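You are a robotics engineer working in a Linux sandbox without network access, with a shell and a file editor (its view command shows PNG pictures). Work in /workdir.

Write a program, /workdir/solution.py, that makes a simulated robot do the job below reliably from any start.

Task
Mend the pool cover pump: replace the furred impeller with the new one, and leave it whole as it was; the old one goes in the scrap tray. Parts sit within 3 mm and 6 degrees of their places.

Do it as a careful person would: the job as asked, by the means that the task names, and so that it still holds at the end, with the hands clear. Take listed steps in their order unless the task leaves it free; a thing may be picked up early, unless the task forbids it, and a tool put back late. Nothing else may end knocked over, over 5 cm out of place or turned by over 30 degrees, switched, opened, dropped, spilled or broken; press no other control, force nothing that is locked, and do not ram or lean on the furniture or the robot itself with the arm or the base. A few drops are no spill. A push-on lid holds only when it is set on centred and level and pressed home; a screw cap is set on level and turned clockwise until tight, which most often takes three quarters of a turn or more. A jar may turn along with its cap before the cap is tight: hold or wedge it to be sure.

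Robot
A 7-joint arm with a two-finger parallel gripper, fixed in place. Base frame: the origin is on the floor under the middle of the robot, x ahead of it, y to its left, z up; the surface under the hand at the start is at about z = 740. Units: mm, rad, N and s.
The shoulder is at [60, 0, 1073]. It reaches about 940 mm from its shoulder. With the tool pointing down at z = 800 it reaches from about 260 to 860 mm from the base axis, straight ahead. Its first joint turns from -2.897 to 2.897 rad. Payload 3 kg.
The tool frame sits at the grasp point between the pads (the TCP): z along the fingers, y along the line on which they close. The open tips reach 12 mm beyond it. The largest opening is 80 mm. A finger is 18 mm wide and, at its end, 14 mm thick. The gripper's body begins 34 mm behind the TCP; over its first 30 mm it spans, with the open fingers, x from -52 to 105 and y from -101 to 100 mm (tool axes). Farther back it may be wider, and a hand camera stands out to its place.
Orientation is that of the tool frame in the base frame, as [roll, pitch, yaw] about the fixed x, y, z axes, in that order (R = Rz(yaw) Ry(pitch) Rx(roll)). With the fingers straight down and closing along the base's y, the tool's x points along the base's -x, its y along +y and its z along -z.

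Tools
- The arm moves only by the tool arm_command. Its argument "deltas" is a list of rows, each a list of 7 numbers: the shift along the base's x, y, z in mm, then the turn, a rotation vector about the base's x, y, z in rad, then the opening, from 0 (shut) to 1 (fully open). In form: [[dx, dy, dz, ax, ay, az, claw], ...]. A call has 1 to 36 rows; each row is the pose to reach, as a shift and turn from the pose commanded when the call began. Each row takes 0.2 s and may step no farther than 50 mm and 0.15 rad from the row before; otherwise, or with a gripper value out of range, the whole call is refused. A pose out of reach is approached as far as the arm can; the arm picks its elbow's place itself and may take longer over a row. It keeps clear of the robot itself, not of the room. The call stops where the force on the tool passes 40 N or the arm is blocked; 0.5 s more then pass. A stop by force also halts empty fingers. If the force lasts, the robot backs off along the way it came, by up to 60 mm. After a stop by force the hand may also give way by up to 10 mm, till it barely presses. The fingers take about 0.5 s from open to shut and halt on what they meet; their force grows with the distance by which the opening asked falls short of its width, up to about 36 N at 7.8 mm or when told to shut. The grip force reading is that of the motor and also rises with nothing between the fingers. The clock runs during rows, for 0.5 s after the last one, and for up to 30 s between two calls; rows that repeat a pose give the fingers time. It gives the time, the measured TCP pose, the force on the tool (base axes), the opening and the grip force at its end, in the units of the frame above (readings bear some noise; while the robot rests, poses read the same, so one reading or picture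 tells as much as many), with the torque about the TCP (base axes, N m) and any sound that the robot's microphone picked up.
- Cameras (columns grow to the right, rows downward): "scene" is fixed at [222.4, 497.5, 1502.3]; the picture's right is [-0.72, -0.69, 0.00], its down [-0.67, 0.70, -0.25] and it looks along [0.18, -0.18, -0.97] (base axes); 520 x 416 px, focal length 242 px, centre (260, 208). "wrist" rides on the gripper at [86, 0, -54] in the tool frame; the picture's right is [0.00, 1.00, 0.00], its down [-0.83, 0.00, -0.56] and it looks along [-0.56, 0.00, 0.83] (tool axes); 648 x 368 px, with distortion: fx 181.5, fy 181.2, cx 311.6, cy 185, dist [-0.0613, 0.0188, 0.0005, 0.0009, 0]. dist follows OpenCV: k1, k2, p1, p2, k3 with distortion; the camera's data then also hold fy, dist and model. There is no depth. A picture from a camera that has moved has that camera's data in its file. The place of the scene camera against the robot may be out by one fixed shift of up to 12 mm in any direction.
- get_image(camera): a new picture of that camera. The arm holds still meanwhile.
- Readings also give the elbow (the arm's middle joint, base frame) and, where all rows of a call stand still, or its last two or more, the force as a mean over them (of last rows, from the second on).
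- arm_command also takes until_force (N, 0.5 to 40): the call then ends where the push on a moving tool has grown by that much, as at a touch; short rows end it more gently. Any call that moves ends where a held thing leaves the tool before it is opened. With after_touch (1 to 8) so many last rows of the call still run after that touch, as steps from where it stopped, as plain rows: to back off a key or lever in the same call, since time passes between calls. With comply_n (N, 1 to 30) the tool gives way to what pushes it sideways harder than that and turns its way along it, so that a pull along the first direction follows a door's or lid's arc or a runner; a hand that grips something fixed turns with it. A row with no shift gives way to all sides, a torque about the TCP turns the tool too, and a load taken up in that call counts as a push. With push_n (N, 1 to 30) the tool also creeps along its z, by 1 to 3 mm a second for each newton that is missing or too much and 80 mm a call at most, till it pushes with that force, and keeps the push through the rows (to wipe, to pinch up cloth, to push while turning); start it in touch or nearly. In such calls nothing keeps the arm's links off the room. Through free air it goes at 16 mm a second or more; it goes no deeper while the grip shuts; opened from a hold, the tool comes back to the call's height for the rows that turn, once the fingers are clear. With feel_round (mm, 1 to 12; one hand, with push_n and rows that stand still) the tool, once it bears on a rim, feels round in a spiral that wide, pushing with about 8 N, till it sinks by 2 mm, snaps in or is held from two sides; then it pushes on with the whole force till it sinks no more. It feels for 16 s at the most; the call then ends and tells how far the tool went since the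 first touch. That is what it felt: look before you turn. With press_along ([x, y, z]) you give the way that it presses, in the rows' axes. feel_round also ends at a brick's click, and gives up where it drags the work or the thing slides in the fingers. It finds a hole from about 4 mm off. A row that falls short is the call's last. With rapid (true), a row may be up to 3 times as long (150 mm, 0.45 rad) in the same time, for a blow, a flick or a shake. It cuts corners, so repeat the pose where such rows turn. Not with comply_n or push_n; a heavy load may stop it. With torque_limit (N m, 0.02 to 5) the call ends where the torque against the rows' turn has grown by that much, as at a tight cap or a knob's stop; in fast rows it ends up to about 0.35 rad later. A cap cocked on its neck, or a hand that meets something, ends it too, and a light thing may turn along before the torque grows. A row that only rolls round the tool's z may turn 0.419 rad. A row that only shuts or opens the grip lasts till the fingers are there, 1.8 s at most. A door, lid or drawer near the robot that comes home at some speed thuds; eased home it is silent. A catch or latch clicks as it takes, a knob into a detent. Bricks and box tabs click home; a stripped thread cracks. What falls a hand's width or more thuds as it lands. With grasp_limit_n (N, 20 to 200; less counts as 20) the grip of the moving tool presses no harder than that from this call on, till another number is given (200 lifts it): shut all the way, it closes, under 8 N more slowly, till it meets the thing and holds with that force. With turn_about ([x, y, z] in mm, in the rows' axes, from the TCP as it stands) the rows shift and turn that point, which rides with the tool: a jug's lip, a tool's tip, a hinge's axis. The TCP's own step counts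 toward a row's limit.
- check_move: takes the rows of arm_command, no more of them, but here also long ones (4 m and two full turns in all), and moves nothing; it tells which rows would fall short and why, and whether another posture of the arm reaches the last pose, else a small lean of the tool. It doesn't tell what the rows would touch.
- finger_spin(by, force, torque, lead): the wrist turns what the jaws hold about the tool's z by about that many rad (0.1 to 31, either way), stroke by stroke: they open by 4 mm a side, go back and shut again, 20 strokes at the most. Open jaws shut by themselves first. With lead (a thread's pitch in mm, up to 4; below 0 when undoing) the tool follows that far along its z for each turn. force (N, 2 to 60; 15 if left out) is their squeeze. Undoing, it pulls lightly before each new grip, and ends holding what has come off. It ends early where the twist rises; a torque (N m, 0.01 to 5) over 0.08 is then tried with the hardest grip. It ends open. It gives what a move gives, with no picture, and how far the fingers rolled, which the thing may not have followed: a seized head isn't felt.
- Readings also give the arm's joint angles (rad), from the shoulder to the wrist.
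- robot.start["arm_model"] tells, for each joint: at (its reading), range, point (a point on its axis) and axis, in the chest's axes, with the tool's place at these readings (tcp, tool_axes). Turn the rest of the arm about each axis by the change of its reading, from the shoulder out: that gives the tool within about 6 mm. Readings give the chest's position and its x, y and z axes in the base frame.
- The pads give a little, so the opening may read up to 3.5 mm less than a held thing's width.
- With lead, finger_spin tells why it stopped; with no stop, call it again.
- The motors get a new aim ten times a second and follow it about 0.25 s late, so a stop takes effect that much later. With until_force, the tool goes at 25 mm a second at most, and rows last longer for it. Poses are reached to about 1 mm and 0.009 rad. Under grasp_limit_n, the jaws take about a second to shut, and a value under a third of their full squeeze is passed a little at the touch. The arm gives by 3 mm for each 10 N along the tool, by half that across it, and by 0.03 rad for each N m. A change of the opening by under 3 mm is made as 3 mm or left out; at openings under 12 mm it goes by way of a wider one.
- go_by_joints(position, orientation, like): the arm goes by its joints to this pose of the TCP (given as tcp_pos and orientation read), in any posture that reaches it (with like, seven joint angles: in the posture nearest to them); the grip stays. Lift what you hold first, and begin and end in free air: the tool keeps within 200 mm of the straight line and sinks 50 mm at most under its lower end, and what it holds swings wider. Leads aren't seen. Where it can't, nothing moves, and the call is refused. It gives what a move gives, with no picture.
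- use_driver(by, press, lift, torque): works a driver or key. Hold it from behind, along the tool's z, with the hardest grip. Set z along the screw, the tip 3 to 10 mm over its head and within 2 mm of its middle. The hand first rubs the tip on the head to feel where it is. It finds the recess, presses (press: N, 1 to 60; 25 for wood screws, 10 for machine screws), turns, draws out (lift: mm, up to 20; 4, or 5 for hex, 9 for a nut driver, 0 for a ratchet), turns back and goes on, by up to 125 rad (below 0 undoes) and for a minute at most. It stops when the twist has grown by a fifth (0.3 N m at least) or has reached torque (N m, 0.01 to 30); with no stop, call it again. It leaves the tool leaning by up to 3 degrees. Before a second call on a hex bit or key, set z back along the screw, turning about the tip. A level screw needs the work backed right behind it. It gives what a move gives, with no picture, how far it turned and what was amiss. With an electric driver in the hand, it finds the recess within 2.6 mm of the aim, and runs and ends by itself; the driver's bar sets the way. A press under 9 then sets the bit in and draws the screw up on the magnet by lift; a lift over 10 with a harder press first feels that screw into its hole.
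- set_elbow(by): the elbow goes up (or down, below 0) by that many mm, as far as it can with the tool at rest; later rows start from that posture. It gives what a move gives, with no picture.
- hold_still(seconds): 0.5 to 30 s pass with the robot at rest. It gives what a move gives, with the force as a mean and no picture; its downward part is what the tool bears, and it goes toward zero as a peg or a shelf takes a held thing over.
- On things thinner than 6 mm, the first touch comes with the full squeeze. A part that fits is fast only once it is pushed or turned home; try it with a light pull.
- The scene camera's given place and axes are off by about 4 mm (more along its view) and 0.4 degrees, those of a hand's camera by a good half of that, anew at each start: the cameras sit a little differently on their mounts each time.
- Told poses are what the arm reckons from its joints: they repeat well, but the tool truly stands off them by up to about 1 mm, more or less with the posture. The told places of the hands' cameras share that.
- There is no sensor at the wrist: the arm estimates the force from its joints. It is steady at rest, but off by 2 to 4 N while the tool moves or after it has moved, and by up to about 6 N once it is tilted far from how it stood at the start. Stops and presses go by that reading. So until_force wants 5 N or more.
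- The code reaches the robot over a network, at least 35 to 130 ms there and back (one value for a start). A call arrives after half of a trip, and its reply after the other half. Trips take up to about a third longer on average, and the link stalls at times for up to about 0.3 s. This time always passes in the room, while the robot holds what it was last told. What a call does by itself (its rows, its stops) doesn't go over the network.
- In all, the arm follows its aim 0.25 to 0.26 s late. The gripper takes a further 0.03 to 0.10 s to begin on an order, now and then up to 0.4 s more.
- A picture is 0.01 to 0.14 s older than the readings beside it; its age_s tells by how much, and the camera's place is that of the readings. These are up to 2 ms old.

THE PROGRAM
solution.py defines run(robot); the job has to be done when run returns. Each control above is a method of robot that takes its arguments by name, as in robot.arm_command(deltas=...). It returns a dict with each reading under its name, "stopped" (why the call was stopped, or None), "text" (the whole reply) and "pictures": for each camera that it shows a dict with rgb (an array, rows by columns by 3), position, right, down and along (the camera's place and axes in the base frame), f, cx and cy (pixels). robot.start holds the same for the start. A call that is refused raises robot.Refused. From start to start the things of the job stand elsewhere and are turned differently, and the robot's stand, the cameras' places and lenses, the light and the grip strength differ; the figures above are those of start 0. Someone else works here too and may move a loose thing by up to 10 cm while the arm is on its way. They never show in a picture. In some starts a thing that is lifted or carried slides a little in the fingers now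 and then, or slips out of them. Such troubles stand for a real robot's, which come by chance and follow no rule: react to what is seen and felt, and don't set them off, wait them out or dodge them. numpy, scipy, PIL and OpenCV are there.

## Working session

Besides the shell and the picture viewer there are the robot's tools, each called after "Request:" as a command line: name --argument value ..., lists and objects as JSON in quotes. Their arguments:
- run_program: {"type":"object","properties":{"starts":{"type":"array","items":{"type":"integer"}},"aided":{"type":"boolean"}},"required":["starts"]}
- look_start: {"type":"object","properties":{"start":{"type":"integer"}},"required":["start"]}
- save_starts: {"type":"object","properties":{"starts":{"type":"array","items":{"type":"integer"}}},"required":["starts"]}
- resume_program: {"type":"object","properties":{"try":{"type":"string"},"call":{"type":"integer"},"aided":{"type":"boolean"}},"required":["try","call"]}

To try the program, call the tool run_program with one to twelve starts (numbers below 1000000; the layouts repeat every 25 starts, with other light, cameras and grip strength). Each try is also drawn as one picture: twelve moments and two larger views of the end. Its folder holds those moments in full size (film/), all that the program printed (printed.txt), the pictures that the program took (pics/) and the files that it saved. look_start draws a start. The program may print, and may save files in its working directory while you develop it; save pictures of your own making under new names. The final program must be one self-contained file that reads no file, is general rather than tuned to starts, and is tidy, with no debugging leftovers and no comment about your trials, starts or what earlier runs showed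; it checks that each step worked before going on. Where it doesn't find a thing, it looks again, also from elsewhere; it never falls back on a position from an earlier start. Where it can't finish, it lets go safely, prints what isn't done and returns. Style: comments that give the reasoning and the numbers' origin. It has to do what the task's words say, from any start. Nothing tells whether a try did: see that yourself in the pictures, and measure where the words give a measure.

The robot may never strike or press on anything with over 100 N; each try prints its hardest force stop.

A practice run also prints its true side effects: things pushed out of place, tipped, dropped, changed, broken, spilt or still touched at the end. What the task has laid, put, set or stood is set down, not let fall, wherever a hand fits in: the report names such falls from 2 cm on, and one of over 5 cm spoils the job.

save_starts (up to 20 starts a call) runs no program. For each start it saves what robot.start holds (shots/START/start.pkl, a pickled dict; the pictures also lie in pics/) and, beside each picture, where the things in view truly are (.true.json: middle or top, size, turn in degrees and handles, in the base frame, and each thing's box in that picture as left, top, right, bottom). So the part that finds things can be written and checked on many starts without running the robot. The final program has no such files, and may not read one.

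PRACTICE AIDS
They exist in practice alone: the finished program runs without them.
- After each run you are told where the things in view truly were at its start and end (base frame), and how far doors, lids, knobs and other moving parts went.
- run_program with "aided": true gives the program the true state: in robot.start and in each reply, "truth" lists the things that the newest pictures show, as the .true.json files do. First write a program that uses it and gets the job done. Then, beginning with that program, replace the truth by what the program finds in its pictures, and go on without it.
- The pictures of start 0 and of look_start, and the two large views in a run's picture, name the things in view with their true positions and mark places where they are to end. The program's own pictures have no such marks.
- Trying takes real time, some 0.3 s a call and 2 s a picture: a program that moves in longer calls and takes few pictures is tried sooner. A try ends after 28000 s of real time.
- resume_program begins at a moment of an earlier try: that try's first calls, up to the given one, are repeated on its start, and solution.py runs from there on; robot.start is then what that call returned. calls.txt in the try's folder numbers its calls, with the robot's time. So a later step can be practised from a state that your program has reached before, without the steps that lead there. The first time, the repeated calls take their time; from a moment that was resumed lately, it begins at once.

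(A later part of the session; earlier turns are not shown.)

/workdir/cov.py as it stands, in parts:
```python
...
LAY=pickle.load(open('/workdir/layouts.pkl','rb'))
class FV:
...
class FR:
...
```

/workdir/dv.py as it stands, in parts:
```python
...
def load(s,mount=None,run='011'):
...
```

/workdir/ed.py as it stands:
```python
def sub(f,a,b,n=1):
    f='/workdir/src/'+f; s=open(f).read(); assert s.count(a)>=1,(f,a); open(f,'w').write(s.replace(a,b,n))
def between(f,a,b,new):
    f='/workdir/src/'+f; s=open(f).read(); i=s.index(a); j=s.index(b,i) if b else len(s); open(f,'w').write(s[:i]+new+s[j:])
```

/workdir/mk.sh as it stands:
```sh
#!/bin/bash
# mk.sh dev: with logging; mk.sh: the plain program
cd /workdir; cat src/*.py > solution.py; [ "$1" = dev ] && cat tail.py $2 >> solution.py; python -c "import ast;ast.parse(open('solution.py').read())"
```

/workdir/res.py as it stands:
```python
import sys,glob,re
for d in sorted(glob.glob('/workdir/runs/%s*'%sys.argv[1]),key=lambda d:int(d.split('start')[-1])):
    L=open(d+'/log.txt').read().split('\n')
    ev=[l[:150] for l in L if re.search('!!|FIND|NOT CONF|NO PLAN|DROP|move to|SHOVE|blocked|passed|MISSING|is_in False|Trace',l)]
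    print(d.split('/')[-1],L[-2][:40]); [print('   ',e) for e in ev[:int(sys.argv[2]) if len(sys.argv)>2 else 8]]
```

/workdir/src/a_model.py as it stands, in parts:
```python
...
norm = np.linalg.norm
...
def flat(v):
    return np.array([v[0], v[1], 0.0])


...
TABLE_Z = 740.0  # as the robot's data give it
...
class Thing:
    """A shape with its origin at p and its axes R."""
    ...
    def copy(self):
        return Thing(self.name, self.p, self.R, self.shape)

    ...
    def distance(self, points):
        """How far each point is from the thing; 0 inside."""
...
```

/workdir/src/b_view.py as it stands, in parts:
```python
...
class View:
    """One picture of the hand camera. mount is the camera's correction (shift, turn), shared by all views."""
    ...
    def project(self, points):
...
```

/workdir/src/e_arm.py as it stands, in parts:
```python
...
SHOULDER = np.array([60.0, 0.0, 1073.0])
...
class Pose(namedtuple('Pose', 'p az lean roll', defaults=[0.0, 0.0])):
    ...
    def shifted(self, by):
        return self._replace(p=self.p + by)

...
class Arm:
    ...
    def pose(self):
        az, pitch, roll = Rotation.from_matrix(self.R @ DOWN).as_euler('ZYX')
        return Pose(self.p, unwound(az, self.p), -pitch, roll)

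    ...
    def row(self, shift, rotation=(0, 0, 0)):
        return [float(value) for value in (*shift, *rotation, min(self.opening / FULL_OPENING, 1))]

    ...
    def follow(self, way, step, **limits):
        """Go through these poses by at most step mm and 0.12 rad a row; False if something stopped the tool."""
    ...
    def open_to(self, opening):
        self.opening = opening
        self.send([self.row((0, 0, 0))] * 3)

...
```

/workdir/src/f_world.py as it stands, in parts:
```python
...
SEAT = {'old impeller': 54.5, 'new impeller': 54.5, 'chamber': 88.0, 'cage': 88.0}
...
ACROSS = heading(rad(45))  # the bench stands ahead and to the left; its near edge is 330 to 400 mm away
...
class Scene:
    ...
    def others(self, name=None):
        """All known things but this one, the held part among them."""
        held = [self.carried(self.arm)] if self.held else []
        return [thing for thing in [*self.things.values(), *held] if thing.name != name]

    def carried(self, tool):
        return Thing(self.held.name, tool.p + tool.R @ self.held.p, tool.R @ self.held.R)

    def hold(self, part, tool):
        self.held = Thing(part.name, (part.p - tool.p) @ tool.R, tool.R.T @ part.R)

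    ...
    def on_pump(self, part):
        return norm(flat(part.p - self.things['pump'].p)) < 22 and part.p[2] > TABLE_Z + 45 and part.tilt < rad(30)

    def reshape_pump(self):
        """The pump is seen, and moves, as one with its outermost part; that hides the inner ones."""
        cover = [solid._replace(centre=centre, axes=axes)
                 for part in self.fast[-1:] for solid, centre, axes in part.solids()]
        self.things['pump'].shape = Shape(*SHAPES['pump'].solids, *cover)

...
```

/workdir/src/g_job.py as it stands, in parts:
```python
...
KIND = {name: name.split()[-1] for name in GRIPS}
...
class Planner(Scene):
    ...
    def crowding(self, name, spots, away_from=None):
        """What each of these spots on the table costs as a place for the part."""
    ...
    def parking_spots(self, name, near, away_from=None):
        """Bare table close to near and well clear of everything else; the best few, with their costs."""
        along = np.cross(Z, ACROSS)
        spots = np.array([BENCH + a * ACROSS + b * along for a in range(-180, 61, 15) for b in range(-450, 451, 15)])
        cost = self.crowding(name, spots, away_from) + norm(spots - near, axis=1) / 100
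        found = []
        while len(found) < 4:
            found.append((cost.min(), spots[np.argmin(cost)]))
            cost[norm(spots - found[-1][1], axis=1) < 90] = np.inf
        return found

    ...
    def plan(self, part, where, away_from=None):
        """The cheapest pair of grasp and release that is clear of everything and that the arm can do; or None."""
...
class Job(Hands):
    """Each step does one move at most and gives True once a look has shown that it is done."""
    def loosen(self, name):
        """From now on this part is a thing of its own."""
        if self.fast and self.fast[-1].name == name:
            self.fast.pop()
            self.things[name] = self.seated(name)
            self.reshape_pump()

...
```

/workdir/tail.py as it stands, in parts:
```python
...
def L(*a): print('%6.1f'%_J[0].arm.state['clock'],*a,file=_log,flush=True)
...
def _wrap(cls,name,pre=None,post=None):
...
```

```bash
cd /workdir; awk '$1>238' runs/032_start53/log.txt | cut -c1-190 | head -40; grep -h "left the tool" runs/032*/log.txt | cut -c1-120
```

```text
 238.2  v30 keep cage p[618.3 407.2 740.5] tilt0 yaw-47 ERR[ 0.5 -0.9  1. ] true tilt 0 yaw -48.0
 238.2  plan cage [618.9 407.2 822.5] az0 l10 w 21 43 -> pump 0 [550.4 597.1 911.8] az0 l10
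 244.1  v31 keep cage p[618.6 407.5 740.3] tilt1 yaw-47 ERR[ 0.7 -1.   0.8] true tilt 0 yaw -48.0
 246.4  picked cage [14.9  1.1 80.8] gap 20.7
 248.4    #133 stopped in row 8: the held thing left the tool [] z 866.6 F [-0.7, -0.6, -1.4] gap 0.0
 250.4 !! #133 travel Mishap('the fingers are empty')
 257.2 FIND cage
 291.3  v36 keep cage p[691.   -9.3 773.2] tilt92 yaw-167 ERR[ 1.6 -0.7 -1. ] true tilt 90 yaw -77.0
 291.3 HANDLE #151 cage pump 
 291.3  plan cage [610.4 -27.6 772.5] az16 l10 w 21 43 -> table 15 [744.3 120.  828.1] az-91 l-65
 298.7  v37 keep cage p[690.7  -9.5 773.4] tilt90 yaw-167 ERR[ 1.3 -0.8  0.3] true tilt 90 yaw -77.0
 298.7  plan cage [610.9 -27.4 772.5] az15 l10 w 21 43 -> table 15 [744.3 120.  828.1] az-91 l-65
 304.4  v38 NOT CONFIRMED cage cage p[691.4  -9.4 772.5] tilt90 yaw-168 ERR[ 1.9 -0.7 -0.5] true tilt 90 yaw -77.0
 307.4  picked cage [-81.8   0.5  13.7] gap 21.1
 318.0  v39 hold [-80.9   1.2  11.6] cage p[749.6  97.3 785.4] tilt15 yaw99 ERR[ 0.5 -1.8  0.4] true tilt 15 yaw 147.0 gap 21.1
 320.7    #167 stopped in row 8: TOUCH [] z 827.3 F [0.2, -0.1, 0.3] gap 20.9
 325.6  v40 keep cage p[751.1  95.4 740.6] tilt0 yaw0 ERR[ 1.2 -0.8  1.1] true tilt 0 yaw 146.0
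 325.6 HANDLE #170 cage pump 
 325.6  plan cage [751.2  95.2 822.5] az40 l10 w 21 43 -> pump 0 [550.4 597.1 911.8] az-35 l10
 339.4  v41 keep cage p[752.   95.7 740.5] tilt0 yaw0 ERR[ 1.9 -0.5  1. ] true tilt 0 yaw 146.0
 339.4  plan cage [752.2  95.8 822.5] az40 l10 w 21 43 -> pump 0 [550.4 597.1 911.8] az-35 l10
 345.5  v42 keep cage p[751.8  95.8 740.4] tilt1 yaw0 ERR[ 1.6 -0.6  0.9] true tilt 0 yaw 146.0
 347.1  picked cage [14.2  0.2 81.5] gap 20.9
 358.2  v43 hold [12.7 -1.7 80.8] cage p[552.5 596.2 905.7] tilt1 yaw-33 ERR[ 1.2 -1.1  0.2] true tilt 1 yaw 109.0 gap 20.7
 359.7  v44 hold [12.9 -1.8 80.7] cage p[550.7 596.6 906.6] tilt0 yaw-33 ERR[ 0.5 -1.2  0.1] true tilt 0 yaw 109.0 gap 20.7
 359.7  v44 keep pump p[550.4 597.3 741.4] tilt0 yaw-33 ERR[ 1.1 -0.5  1.9] true tilt 0 yaw -33.0
 365.7    #191 stopped in row 7: TOUCH [] z 913.2 F [0.4, -0.1, 2.0] gap 20.5
 367.5    #192 stopped in row 4: TOUCH [] z 913.2 F [-0.1, 0.3, 1.8] gap 20.5
 372.6    #197  ['heard: snap'] z 911.7 F [-7.0, -10.1, 22.3] gap 20.5
 375.4  is_in True foot [0.1 0.3 0.5] F [-2.3, -3.7, 1.2]
 379.0  v45 keep pump p[550.2 597.1 741.4] tilt0 yaw-33 ERR[ 0.8 -0.8  1.9] true tilt 0 yaw -33.0
 379.0  v45 keep cage p[550.  597.1 828.1] tilt1 yaw-33 ERR[ 0.6 -0.9 -0.4] true tilt 0 yaw 107.0
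 388.0  v47 keep tray p[390.9 727.5 739.2] tilt0 yaw21 ERR[ 0.9 -0.5 -0.8] true tilt None yaw 21.0
 388.0  v47 keep old impeller p[389.2 727.6 744.5] tilt1 yaw-22 ERR[ 1.2  0.1 -0. ] true tilt 0 yaw -25.0
 400.8 END cpu 88 pics 47
  89.9    #28 stopped in row 24: the held thing left the tool [] z 858.2 F [1.5, 1.9, 0.0] gap 0.0
 282.9    #140 stopped in row 8: the held thing left the tool [] z 840.9 F [1.3, 0.0, 0.4] gap 0.0
 248.4    #133 stopped in row 8: the held thing left the tool [] z 866.6 F [-0.7, -0.6, -1.4] gap 0.0
 182.9    #84 stopped in row 22: the held thing left the tool [] z 801.1 F [-0.4, 0.5, 0.4] gap 0.0
 183.4    #84 stopped in row 9: the held thing left the tool [] z 803.4 F [-1.7, 3.1, 1.6] gap 0.0
 238.5    #105 stopped in row 13: the held thing left the tool [] z 793.7 F [0.2, 0.0, 0.5] gap 0.0
 374.3    #171 stopped in row 8: the held thing left the tool [] z 859.5 F [-1.7, 1.5, 0.5] gap 0.0
```

View /workdir/runs/032_start53/film.png

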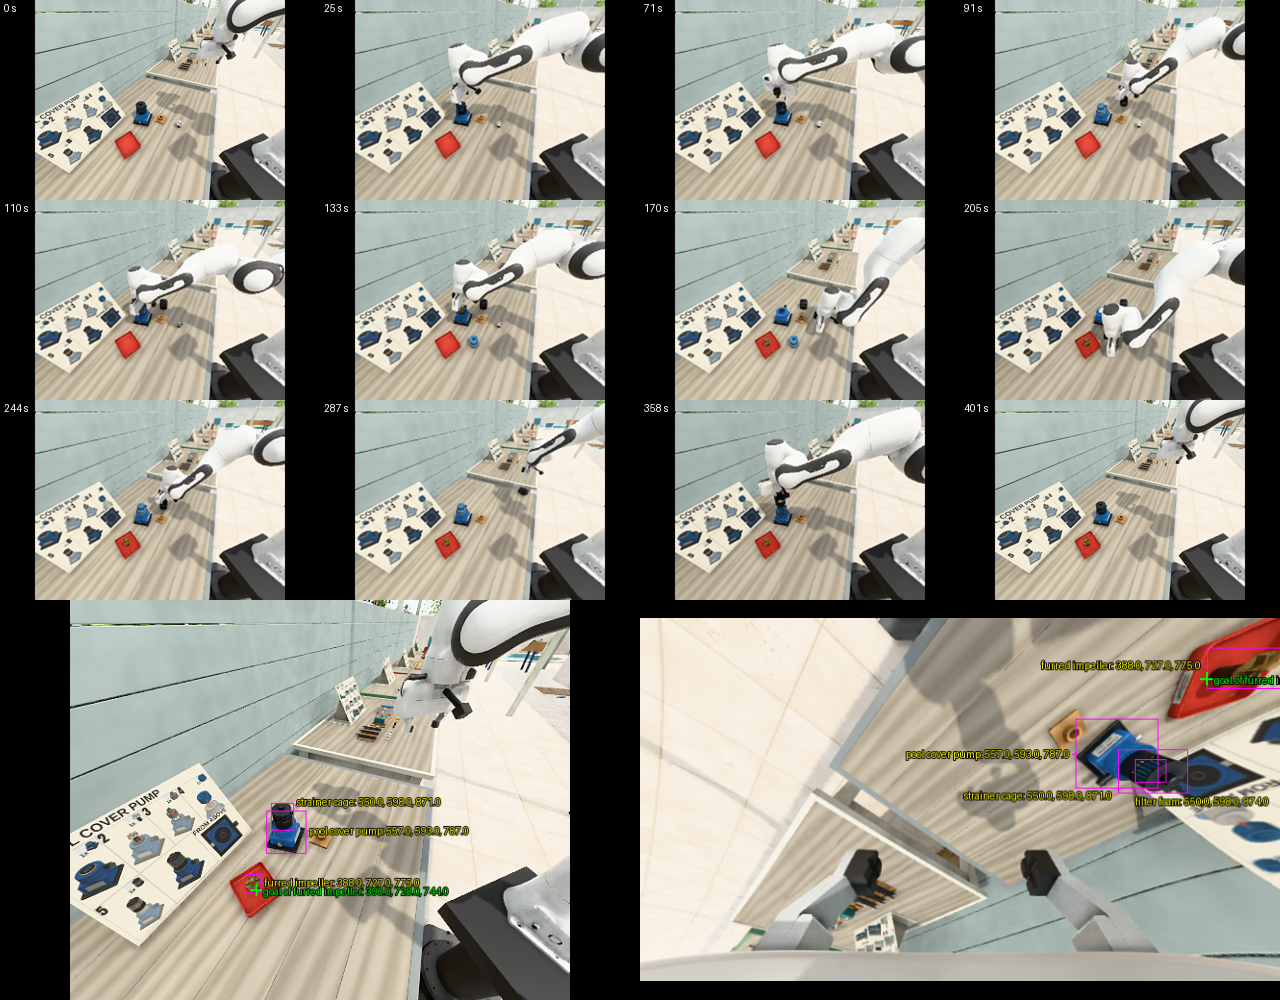

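```bash
cd /workdir; export OMP_NUM_THREADS=1 OPENBLAS_NUM_THREADS=1; cat > /tmp/t.py <<'EOF'
exec(open('/workdir/cov.py').read().split("if __name__")[0])
tot=[]
for s in sorted(LAY):
    J=Job(FR()); J.overview=[FV()]; J.arm.can_pass=lambda p:True
    J.things={k:Thing(k,*v) for k,v in LAY[s].items()}; J.home_yaw=dict.fromkeys(KIND.values(),0.)
    J.fast=[Thing(n,SEAT[n]*Z) for n in ('old impeller','chamber','cage')]; J.reshape_pump(); out=[]
    for n,w in (('cage','table'),('chamber','table')):
        J.loosen(n); a=J.things[n].p
        p=J.plan(J.things[n],w); b=p.target.spot
        pts=np.array([flat(a+(b-a)*k)+745*Z for k in np.linspace(0,1,50)]); d=norm(flat(b-a))
        ov=np.min([t.distance(pts) for t in J.others(n) if t.name!='pump'],axis=0)<48
        out.append('%s %3.0f over %3.0f edge %3.0f far %3.0f'%(n[:3],d,d*ov.mean(),b@ACROSS,norm(flat(b-SHOULDER)))); tot.append((d,d*ov.mean(),b@ACROSS))
        J.hold(J.things[n],p.grasp); J.things[n]=J.carried(p.release); J.held=None
    if len(sys.argv)>1: print(s,*out,sep='  ')
print(np.mean(tot,axis=0))
EOF
python /tmp/t.py; python - <<'EOF'
from ed import *
sub('g_job.py', """        cost = self.crowding(name, spots, away_from) + norm(spots - near, axis=1) / 100
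""", """        # A part that slips just over bare table stays upright, but one that falls on something tumbles and rolls.
        ways = spots + (flat(near) + TABLE_Z * Z - spots) * np.linspace(0, 1, 12)[:, None, None] + 5 * Z
        room = np.min([thing.distance(ways.reshape(-1, 3)) for thing in self.others(name)], axis=0)
        rough = (room.reshape(len(ways), -1) < 50).mean(axis=0)
        cost = self.crowding(name, spots, away_from) + (1 + 3 * rough) * norm(spots - near, axis=1) / 100
""")
EOF
python /tmp/t.py v
```

```text
[221.  32. 628.]
0  cag 182 over   0 edge 605 far 623  cha 186 over   0 edge 620 far 582
1  cag 174 over   0 edge 620 far 619  cha 205 over   0 edge 605 far 573
2  cag 259 over   0 edge 590 far 549  cha 305 over   0 edge 530 far 519
3  cag 239 over   0 edge 635 far 638  cha 244 over   0 edge 725 far 699
4  cag 203 over   0 edge 605 far 586  cha 287 over   0 edge 605 far 659
5  cag 176 over   0 edge 620 far 695  cha 316 over   0 edge 545 far 509
6  cag 186 over   0 edge 650 far 630  cha 179 over   0 edge 590 far 580
7  cag 184 over   0 edge 710 far 684  cha 231 over   0 edge 605 far 564
8  cag 172 over   0 edge 605 far 617  cha 202 over   0 edge 620 far 578
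9  cag 173 over   0 edge 620 far 679  cha 185 over   0 edge 545 far 538
10  cag 203 over   0 edge 695 far 700  cha 186 over   0 edge 635 far 597
11  cag 171 over   0 edge 665 far 666  cha 176 over   0 edge 515 far 473
12  cag 274 over   0 edge 575 far 605  cha 259 over   0 edge 575 far 533
13  cag 199 over   0 edge 620 far 578  cha 372 over   0 edge 635 far 703
14  cag 187 over   0 edge 575 far 596  cha 323 over   0 edge 560 far 526
15  cag 188 over   0 edge 605 far 636  cha 301 over   0 edge 500 far 491
16  cag 180 over   0 edge 530 far 614  cha 376 over  83 edge 560 far 532
17  cag 170 over   0 edge 650 far 608  cha 208 over   0 edge 635 far 623
19  cag 176 over   0 edge 560 far 538  cha 216 over   0 edge 575 far 533
21  cag 175 over   0 edge 605 far 629  cha 191 over   0 edge 590 far 549
22  cag 185 over   0 edge 590 far 549  cha 201 over   0 edge 560 far 621
23  cag 209 over   0 edge 605 far 605  cha 287 over   0 edge 530 far 498
[220.   2. 600.]
```

```bash
cd /workdir; cat > inj2.py <<'EOF'

# ---- development: take the part higher than believed, to practise the handling of a slide
_r2=[None]; _slid=[0]
def _slide(self,r,name,plan):
    if _r2[0] is None: _r2[0]=np.random.default_rng(int(self.robot.start['pictures']['wrist']['rgb'][::7,::7].astype(int).sum())+3)
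    part=self.carried(self.arm)
    if part.tilt>0.1 or (self.on_pump(part) and 'old' not in name) or _slid[0]>3 or _r2[0].random()<0.15: return
    d={'chamber':_r2[0].choice([11,24,28,32]),'cage':_r2[0].uniform(4,9),'new impeller':_r2[0].choice([8,14,21]),'old impeller':_r2[0].choice([4,10])}[name]
    _slid[0]+=1; w=self.arm.gap
    self.arm.open_to(min(w+10,80)); self.arm.follow([self.arm.pose.shifted(d*Z)],4); self.arm.open_to(0)
    L('DROP (slide)',name,d,'gap',w,'->',self.arm.gap)
_wrap(Hands,'grasp',post=_slide)
EOF
./mk.sh dev inj2.py
```

```text
(no output)
```

Request:
run_program --starts '[0,2,7,10,13,16]' --aided true

```text
start 0: the program ran to its end; ended at 706 s after 330 calls; force stops 0; side effects: none; picture: runs/033_start0/film.png
truly, at the start (base frame, mm): pool cover pump middle [449.0, 645.0, 787.0], turned 11.0 degrees; new impeller middle [276.0, 437.0, 770.0], turned -153.0 degrees; filter foam middle [440.0, 644.0, 874.0], turned 11.0 degrees; pump chamber middle [440.0, 644.0, 858.0], turned 11.0 degrees; strainer cage middle [440.0, 644.0, 871.0], turned 11.0 degrees; scrap top [240.0, 750.0, 744.0], turned -45.0 degrees; impeller holder middle [537.0, 439.0, 756.0], turned -45.0 degrees
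truly, at the end (base frame, mm): pool cover pump middle [450.0, 645.0, 787.0], turned 11.0 degrees; filter foam middle [441.0, 643.0, 874.0], turned 8.0 degrees; pump chamber middle [441.0, 643.0, 858.0], turned -2.0 degrees; strainer cage middle [441.0, 643.0, 871.0], turned 10.0 degrees; furred impeller middle [242.0, 750.0, 775.0], turned 47.0 degrees; scrap top [240.0, 750.0, 744.0], turned -45.0 degrees; impeller holder middle [537.0, 439.0, 756.0], turned -45.0 degrees
the chamber won't go onto its seat; trying again
the chamber won't go onto its seat; trying again
The pump is mended.

start 2: the program ran to its end; ended at 521 s after 226 calls; force stops 0; side effects: none; picture: runs/033_start2/film.png
truly, at the start (base frame, mm): pool cover pump middle [528.0, 648.0, 787.0], turned -44.0 degrees; new impeller middle [357.0, 622.0, 770.0], turned -63.0 degrees; filter foam middle [522.0, 655.0, 874.0], turned -44.0 degrees; pump chamber middle [522.0, 655.0, 858.0], turned -44.0 degrees; strainer cage middle [522.0, 655.0, 871.0], turned -44.0 degrees; scrap top [240.0, 750.0, 744.0], turned -45.0 degrees; impeller holder middle [537.0, 438.0, 756.0], turned -45.0 degrees
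truly, at the end (base frame, mm): pool cover pump middle [528.0, 648.0, 787.0], turned -44.0 degrees; new impeller middle [522.0, 655.0, 825.0], turned -103.0 degrees; filter foam middle [357.0, 549.0, 752.0], turned -28.0 degrees; pump chamber middle [426.0, 588.0, 770.0], turned -24.0 degrees; strainer cage middle [416.0, 418.0, 782.0], turned -49.0 degrees; furred impeller middle [241.0, 749.0, 775.0], turned -14.0 degrees; scrap top [240.0, 750.0, 744.0], turned -45.0 degrees; impeller holder middle [537.0, 438.0, 756.0], turned -45.0 degrees
the chamber won't go onto its seat; trying again
Stopped: I can't find the chamber. Not done: refit the chamber; refit the cage; see that the old impeller is still in the tray.

start 7: the program ran to its end; ended at 670 s after 303 calls; force stops 1, the hardest at 48 N; side effects: none; picture: runs/033_start7/film.png
truly, at the start (base frame, mm): pool cover pump middle [620.0, 564.0, 787.0], turned -22.0 degrees; new impeller middle [552.0, 287.0, 770.0], turned -34.0 degrees; filter foam middle [611.0, 567.0, 874.0], turned -22.0 degrees; pump chamber middle [611.0, 567.0, 858.0], turned -22.0 degrees; strainer cage middle [611.0, 567.0, 871.0], turned -22.0 degrees; scrap top [311.0, 679.0, 744.0], turned -45.0 degrees
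truly, at the end (base frame, mm): pool cover pump middle [620.0, 564.0, 787.0], turned -22.0 degrees; new impeller middle [612.0, 568.0, 825.0], turned -81.0 degrees; filter foam middle [425.0, 390.0, 765.0], turned 173.0 degrees; pump chamber middle [493.0, 432.0, 770.0], turned 1.0 degrees; strainer cage middle [428.0, 576.0, 782.0], turned -10.0 degrees; furred impeller middle [313.0, 678.0, 775.0], turned -20.0 degrees; scrap top [311.0, 679.0, 744.0], turned -45.0 degrees
the fingers are empty; trying again
the fingers are empty; trying again
the chamber won't go onto its seat; trying again
the arm didn't get there (out of reach); trying again
the arm didn't get there (out of reach); trying again
the arm didn't get there (out of reach); trying again
the arm didn't get there (out of reach); trying again
the arm didn't get there (out of reach); trying again
the arm didn't get there (out of reach); trying again
the arm didn't get there (out of reach); trying again
the arm didn't get there (out of reach); trying again
Stopped: the arm didn't get there (out of reach). Not done: refit the chamber; refit the cage; see that the old impeller is still in the tray.

start 10: the program ran to its end; ended at 623 s after 248 calls; force stops 0; side effects: none; picture: runs/033_start10/film.png
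truly, at the start (base frame, mm): pool cover pump middle [542.0, 604.0, 787.0], turned -105.0 degrees; new impeller middle [627.0, 436.0, 770.0], turned 59.0 degrees; filter foam middle [544.0, 613.0, 874.0], turned -105.0 degrees; strainer cage middle [544.0, 613.0, 871.0], turned -105.0 degrees; scrap top [417.0, 785.0, 744.0], turned -45.0 degrees
truly, at the end (base frame, mm): pool cover pump middle [542.0, 604.0, 787.0], turned -105.0 degrees; filter foam middle [542.0, 613.0, 859.0], turned -105.0 degrees; pump chamber middle [463.0, 514.0, 770.0], turned -97.0 degrees; strainer cage middle [343.0, 639.0, 782.0], turned -90.0 degrees; furred impeller middle [418.0, 785.0, 775.0], turned -84.0 degrees; scrap top [417.0, 785.0, 744.0], turned -45.0 degrees
Stopped: I can't find the chamber. Not done: refit the chamber; refit the cage; see that the old impeller is still in the tray.

start 13: the program ran to its end; ended at 350 s after 196 calls; force stops 0; side effects: none; picture: runs/033_start13/film.png
truly, at the start (base frame, mm): pool cover pump middle [644.0, 503.0, 787.0], turned -114.0 degrees; new impeller middle [614.0, 253.0, 780.0], turned 138.0 degrees; filter foam middle [648.0, 511.0, 874.0], turned -114.0 degrees; strainer cage middle [648.0, 511.0, 871.0], turned -114.0 degrees; scrap top [452.0, 537.0, 744.0], turned -45.0 degrees
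truly, at the end (base frame, mm): pool cover pump middle [645.0, 503.0, 787.0], turned -114.0 degrees; filter foam middle [647.0, 512.0, 874.0], turned -114.0 degrees; strainer cage middle [648.0, 511.0, 871.0], turned -111.0 degrees; furred impeller middle [452.0, 538.0, 775.0], turned -96.0 degrees; scrap top [452.0, 537.0, 744.0], turned -45.0 degrees
The pump is mended.

start 16: the program ran to its end; ended at 519 s after 217 calls; force stops 0; side effects: none; picture: runs/033_start16/film.png
truly, at the start (base frame, mm): pool cover pump middle [325.0, 596.0, 787.0], turned -72.0 degrees; new impeller middle [370.0, 453.0, 770.0], turned 89.0 degrees; filter foam middle [322.0, 604.0, 874.0], turned -72.0 degrees; pump chamber middle [322.0, 604.0, 858.0], turned -72.0 degrees; strainer cage middle [322.0, 604.0, 871.0], turned -72.0 degrees; scrap top [205.0, 785.0, 744.0], turned -45.0 degrees
truly, at the end (base frame, mm): pool cover pump middle [325.0, 596.0, 787.0], turned -72.0 degrees; new impeller middle [323.0, 605.0, 825.0], turned 107.0 degrees; filter foam middle [407.0, 432.0, 752.0], turned -69.0 degrees; pump chamber middle [425.0, 482.0, 770.0], turned -95.0 degrees; strainer cage middle [142.0, 608.0, 782.0], turned -63.0 degrees; furred impeller middle [205.0, 784.0, 774.0], turned -71.0 degrees; scrap top [205.0, 785.0, 744.0], turned -45.0 degrees
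the chamber won't go onto its seat; trying again
Stopped: I can't find the chamber. Not done: refit the chamber; refit the cage; see that the old impeller is still in the tray.
```

```bash
cd /workdir; python res.py 033 | cut -c1-200
```

```text
033_start0  706.1 END cpu 274 pics 78
     143.4 DROP (slide) old impeller 4 gap 40.2 -> 39.9
     178.4 DROP (slide) new impeller 21 gap 40.9 -> 11.2
     216.6 DROP (slide) chamber 28 gap 57.4 -> 49.3
     242.6  is_in False foot [ 0.1 -0.1 13.9] F [0.2, 0.0, 1.8]
     261.1  is_in False foot [ 1.   0.2 13.2] F [0.4, 0.0, 0.1]
     280.8  is_in False foot [ 0.8  2.2 13.3] F [1.3, -0.1, 0.9]
     300.2  is_in False foot [-1.1 -1.5 13.1] F [0.3, 0.0, 0.3]
     319.2  is_in False foot [-1.1  1.2 12.9] F [-0.3, -0.1, 1.0]
033_start2  520.5 END cpu 193 pics 56
     149.8 DROP (slide) old impeller 4 gap 40.4 -> 40.0
     183.8 DROP (slide) new impeller 21 gap 41.0 -> 11.0
     223.0 DROP (slide) chamber 28 gap 57.0 -> 48.8
     250.7  is_in False foot [-0.2  0.4 11.7] F [-0.9, -1.8, 0.6]
     270.0  is_in False foot [ 0.9  0.6 11.6] F [-0.8, 0.1, 0.0]
     287.8  is_in False foot [ 1.5  0.5 11.4] F [-1.0, 0.0, 1.6]
     307.6  is_in False foot [-1.  -0.5 11.3] F [-0.8, -0.4, 0.3]
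     327.4  is_in False foot [-1.5  1.2 11.1] F [-0.3, -1.9, 0.7]
033_start7  669.9 END cpu 230 pics 65
     148.7 DROP (slide) old impeller 10 gap 40.3 -> 11.4
     186.2 DROP (slide) new impeller 21 gap 41.0 -> 11.4
     192.3 !! #91 travel Mishap('the fingers are empty')
     199.2 FIND new impeller
     323.9 DROP (slide) chamber 32 gap 56.6 -> 48.3
     327.9 !! #159 travel Mishap('the fingers are empty')
     335.1 FIND chamber
     369.0 DROP (slide) chamber 24 gap 57.4 -> 48.3
033_start10  622.7 END cpu 210 pics 67
     187.8 DROP (slide) new impeller 14 gap 41.1 -> 40.1
     226.4 DROP (slide) chamber 28 gap 56.8 -> 49.0
     252.3  is_in False foot [ 0.3  0.2 13.7] F [1.3, 1.2, 2.6]
     271.4  is_in False foot [ 0.2  0.5 13.3] F [0.6, 1.0, 2.4]
     291.4  is_in False foot [ 2.   2.  13.3] F [0.9, 1.4, 2.2]
     311.0  is_in False foot [-0.9 -0.6 13.2] F [1.3, -0.7, 1.4]
     329.2  v37 NOT CONFIRMED chamber chamber p[542.9 615.3 824. ] tilt0 yaw-105 ERR[ 80.1 101.2  84. ] true tilt 0 yaw -97.0
     329.2 FIND chamber
033_start13  350.3 END cpu 66 pics 41
     153.7 DROP (slide) old impeller 4 gap 40.2 -> 40.0
     191.2 DROP (slide) new impeller 14 gap 40.8 -> 40.2
     231.2 DROP (slide) chamber 11 gap 56.8 -> 56.2
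     301.6 DROP (slide) cage 5.031028121961267 gap 20.6 -> 20.6
033_start16  519.3 END cpu 207 pics 56
     148.2 DROP (slide) old impeller 10 gap 40.3 -> 11.2
     180.6 DROP (slide) new impeller 14 gap 40.9 -> 39.8
     221.0 DROP (slide) chamber 28 gap 57.2 -> 48.8
     250.1  is_in False foot [ 0.   0.2 12.6] F [0.0, 0.6, 0.9]
     268.7  is_in False foot [ 0.1  0.1 12.9] F [-0.1, 0.8, -0.1]
     287.7  is_in False foot [ 1.2  2.3 12.5] F [0.0, 0.8, 1.2]
     307.9  is_in False foot [-0.2 -1.5 12.5] F [-1.3, 1.2, 0.3]
     328.0  is_in False foot [-1.3  0.7 12. ] F [-0.4, 0.5, 0.2]
```

```bash
cd /workdir; awk '$1>215 && $1<275' runs/033_start10/log.txt | cut -c1-190; awk '$1>325 && $1<345' runs/033_start10/log.txt | cut -c1-190; python - <<'EOF'
import pickle,cv2,numpy as np
ims=[]
for n in (29,30,31,32,36,37):
    d=pickle.load(open(f'runs/033_start10/v{n:03d}.pkl','rb')); im=d['pic']['rgb'][:,:,::-1].copy()[100:,130:500]; im=cv2.resize(im,None,fx=1.15,fy=1.15); cv2.putText(im,str(n),(5,20),0,0.7,(0,0,255),2); ims.append(im)
cv2.imwrite('/tmp/m.png',np.vstack([np.hstack(ims[i:i+3]) for i in (0,3)]))
EOF
```

```text
 219.1  v26 keep chamber p[428.3 470.7 739.7] tilt1 yaw-105 ERR[ 0.   0.5 -0.3] true tilt 0 yaw -104.0
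 221.6  picked chamber [ 1.   0.7 27.7] gap 56.8
 226.4 DROP (slide) chamber 28 gap 56.8 -> 49.0
 232.8  v27 hold [ 1.   0.7 27.7] chamber p[543.1 614.7 903.4] tilt0 yaw-105 ERR[ 80.2 100.8 163.4] true tilt 0 yaw -97.0 gap 49.0
 240.1  v28 hold [ 1.   0.7 27.7] chamber p[544.6 613.5 874. ] tilt0 yaw-105 ERR[ 81.7  99.3 134. ] true tilt 0 yaw -97.0 gap 49.0
 240.1  v28 keep pump p[544.5 614.1 740. ] tilt0 yaw-105 ERR[0.2 1.4 0.5] true tilt 0 yaw -105.0
 248.2    #120 stopped in row 9: TOUCH [] z 869.4 F [0.8, 1.6, 2.0] gap 49.0
 250.9    #121 stopped in row 3: TOUCH [] z 869.4 F [1.3, 1.2, 2.6] gap 49.0
 252.3  v29 hold [ 1.   0.7 27.7] chamber p[544.8 614.4 841.7] tilt0 yaw-105 ERR[ 81.9 100.2 101.7] true tilt 0 yaw -97.0 gap 49.0
 252.3  is_in False foot [ 0.3  0.2 13.7] F [1.3, 1.2, 2.6]
 259.6  v30 hold [ 1.   0.7 27.7] chamber p[544.  614.  873.8] tilt0 yaw-105 ERR[ 81.1 100.  133.8] true tilt 0 yaw -97.0 gap 49.0
 259.6  v30 keep pump p[544.4 614.2 740.2] tilt0 yaw-105 ERR[0.  1.5 0.7] true tilt 0 yaw -105.0
 267.7    #127 stopped in row 8: TOUCH [] z 869.2 F [0.7, 1.2, 3.0] gap 49.0
 270.1    #128 stopped in row 4: TOUCH [] z 869.2 F [0.6, 1.0, 2.4] gap 49.0
 271.4  v31 hold [ 1.   0.7 27.7] chamber p[544.6 614.7 841.5] tilt0 yaw-105 ERR[ 81.7 100.7 101.5] true tilt 0 yaw -97.0 gap 49.0
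 271.4  is_in False foot [ 0.2  0.5 13.3] F [0.6, 1.0, 2.4]
 326.4  is_in True foot [-1.9  1.1 -4.3] F [1.8, -0.1, 2.6]
 329.2  v37 keep pump p[544.8 614.2 740.4] tilt0 yaw-105 ERR[0.5 1.5 0.9] true tilt 0 yaw -105.0
 329.2  v37 NOT CONFIRMED chamber chamber p[542.9 615.3 824. ] tilt0 yaw-105 ERR[ 80.1 101.2  84. ] true tilt 0 yaw -97.0
 329.2 FIND chamber
```

View /tmp/m.png

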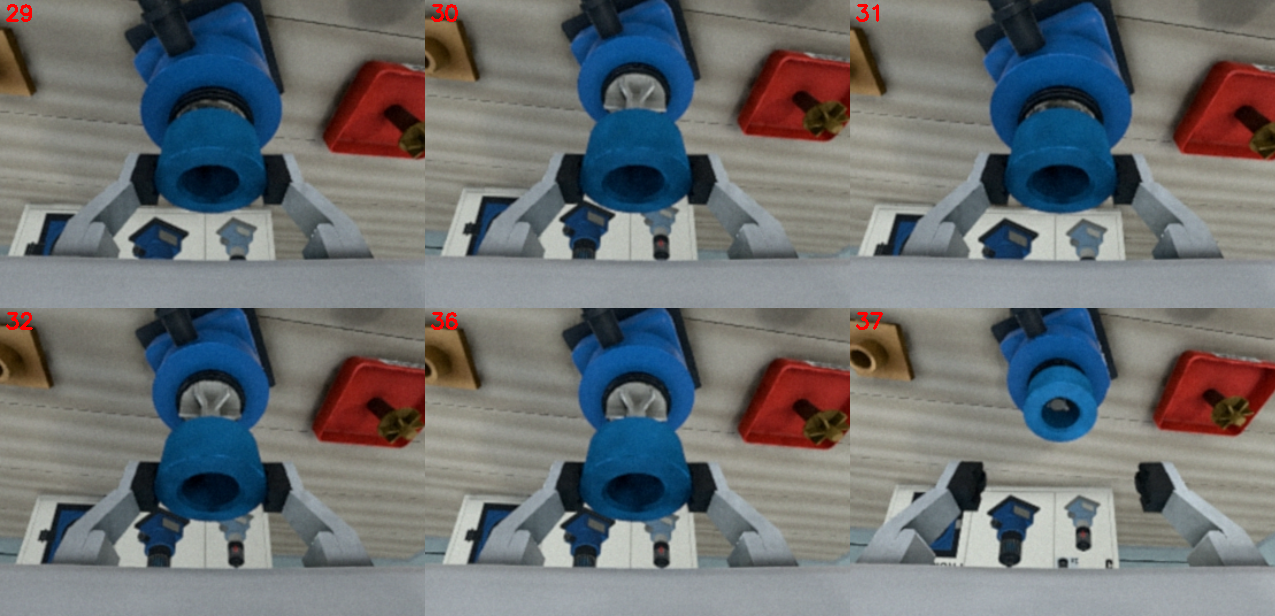

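```bash
cd /workdir; awk '$1>365 && $1<520' runs/033_start7/log.txt | grep -v "keep pump" | cut -c1-175 | tail -22; python - <<'EOF'
import pickle,cv2,glob,numpy as np
exec(open('dv.py').read())
ims=[]
for s in (2,7,10,16):
    best=[]
    for f in sorted(glob.glob(f'runs/033_start{s}/v*.pkl'))[36:]:
        d=pickle.load(open(f,'rb')); t=d['truth'].get('chamber')
        if not t: continue
        v=View(d['pic'],None,d['mount']); c=np.array(t['centre']); px=v.project(c[None])[0]; dist=norm(c-v.eye)
        if 50<px[0]<600 and 50<px[1]<300: best.append((dist,px,d['pic']['rgb']))
    best.sort(key=lambda b:b[0]); row=[]
    for dist,px,im in [best[0],best[1],best[len(best)//3],best[len(best)//2],best[-4],best[-1]]:
        u,w=px.astype(int); row.append(cv2.resize(im[w-50:w+50,u-50:u+50,::-1],None,fx=2,fy=2,interpolation=cv2.INTER_CUBIC))
    ims.append(np.hstack(row))
cv2.imwrite('/tmp/m.png',np.vstack(ims))
EOF
```

```text
 433.1  is_in False foot [1.6 0.8 9.5] F [1.2, 0.4, 0.7]
 440.9  v48 hold [ 4.5 -0.  30.1] chamber p[612.3 570.2 873.6] tilt0 yaw-22 ERR[ 82.4  85.4 133.6] true tilt 0 yaw -6.0 gap 48.6
 450.9    #215 stopped in row 4: TOUCH [] z 868.0 F [2.1, 1.3, 2.0] gap 48.6
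 452.4    #216 stopped in row 4: TOUCH [] z 868.0 F [2.0, 0.7, 2.0] gap 48.6
 453.8  v49 hold [ 4.5 -0.  30.1] chamber p[610.4 567.1 837.6] tilt0 yaw-22 ERR[80.4 82.1 97.6] true tilt 0 yaw -6.0 gap 48.6
 453.8  is_in False foot [-0.9 -1.2  9.4] F [2.0, 0.7, 2.0]
 460.9  v50 hold [ 4.5 -0.  30.1] chamber p[609.9 567.2 874. ] tilt0 yaw-21 ERR[ 79.9  82.2 134. ] true tilt 0 yaw -6.0 gap 48.6
 470.5    #223 stopped in row 4: TOUCH [] z 867.9 F [2.1, -0.4, 1.8] gap 48.3
 471.8    #224 stopped in row 3: TOUCH [] z 867.9 F [2.2, -0.8, 1.8] gap 48.3
 473.0  v51 hold [ 4.5 -0.  30.1] chamber p[610.6 570.  837.5] tilt0 yaw-21 ERR[80.5 85.  97.5] true tilt 0 yaw -6.0 gap 48.3
 473.0  is_in False foot [-0.4  1.5  9.2] F [2.2, -0.8, 1.8]
 479.9  v52 hold [ 4.5 -0.  30.1] chamber p[609.9 568.6 873.5] tilt1 yaw-21 ERR[ 80.   83.9 133.5] true tilt 0 yaw -6.0 gap 48.3
 489.6    #231 stopped in row 4: TOUCH [] z 868.1 F [1.6, -0.4, 2.2] gap 47.9
 491.1    #232 stopped in row 4: TOUCH [] z 868.1 F [1.7, -0.7, 1.9] gap 47.9
 492.4  v53 hold [ 4.5 -0.  30.1] chamber p[612.5 568.  837.7] tilt0 yaw-22 ERR[82.4 82.9 97.7] true tilt 0 yaw -6.0 gap 47.9
 492.4  is_in False foot [ 1.3 -0.6  9.2] F [1.7, -0.7, 1.9]
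 500.2  v54 hold [ 4.5 -0.  30.1] chamber p[612.  567.3 873.9] tilt0 yaw-21 ERR[ 82.2  82.3 133.9] true tilt 0 yaw -6.0 gap 47.9
 510.0    #239 stopped in row 2: TOUCH [] z 868.3 F [2.6, -0.3, 0.4] gap 47.9
 511.1    #240 stopped in row 4: TOUCH [] z 868.2 F [2.1, -0.4, 1.0] gap 47.9
 512.4  v55 hold [ 4.5 -0.  30.1] chamber p[614.  570.8 837.8] tilt0 yaw-22 ERR[84.  86.  97.8] true tilt 0 yaw -6.0 gap 47.9
 512.4  is_in False foot [2.8 2.3 9.3] F [2.1, -0.4, 1.0]
 519.4  v56 hold [ 4.5 -0.  30.1] chamber p[613.3 570.3 873.6] tilt0 yaw-22 ERR[ 83.3  85.5 133.6] true tilt 0 yaw -6.0 gap 47.9
```

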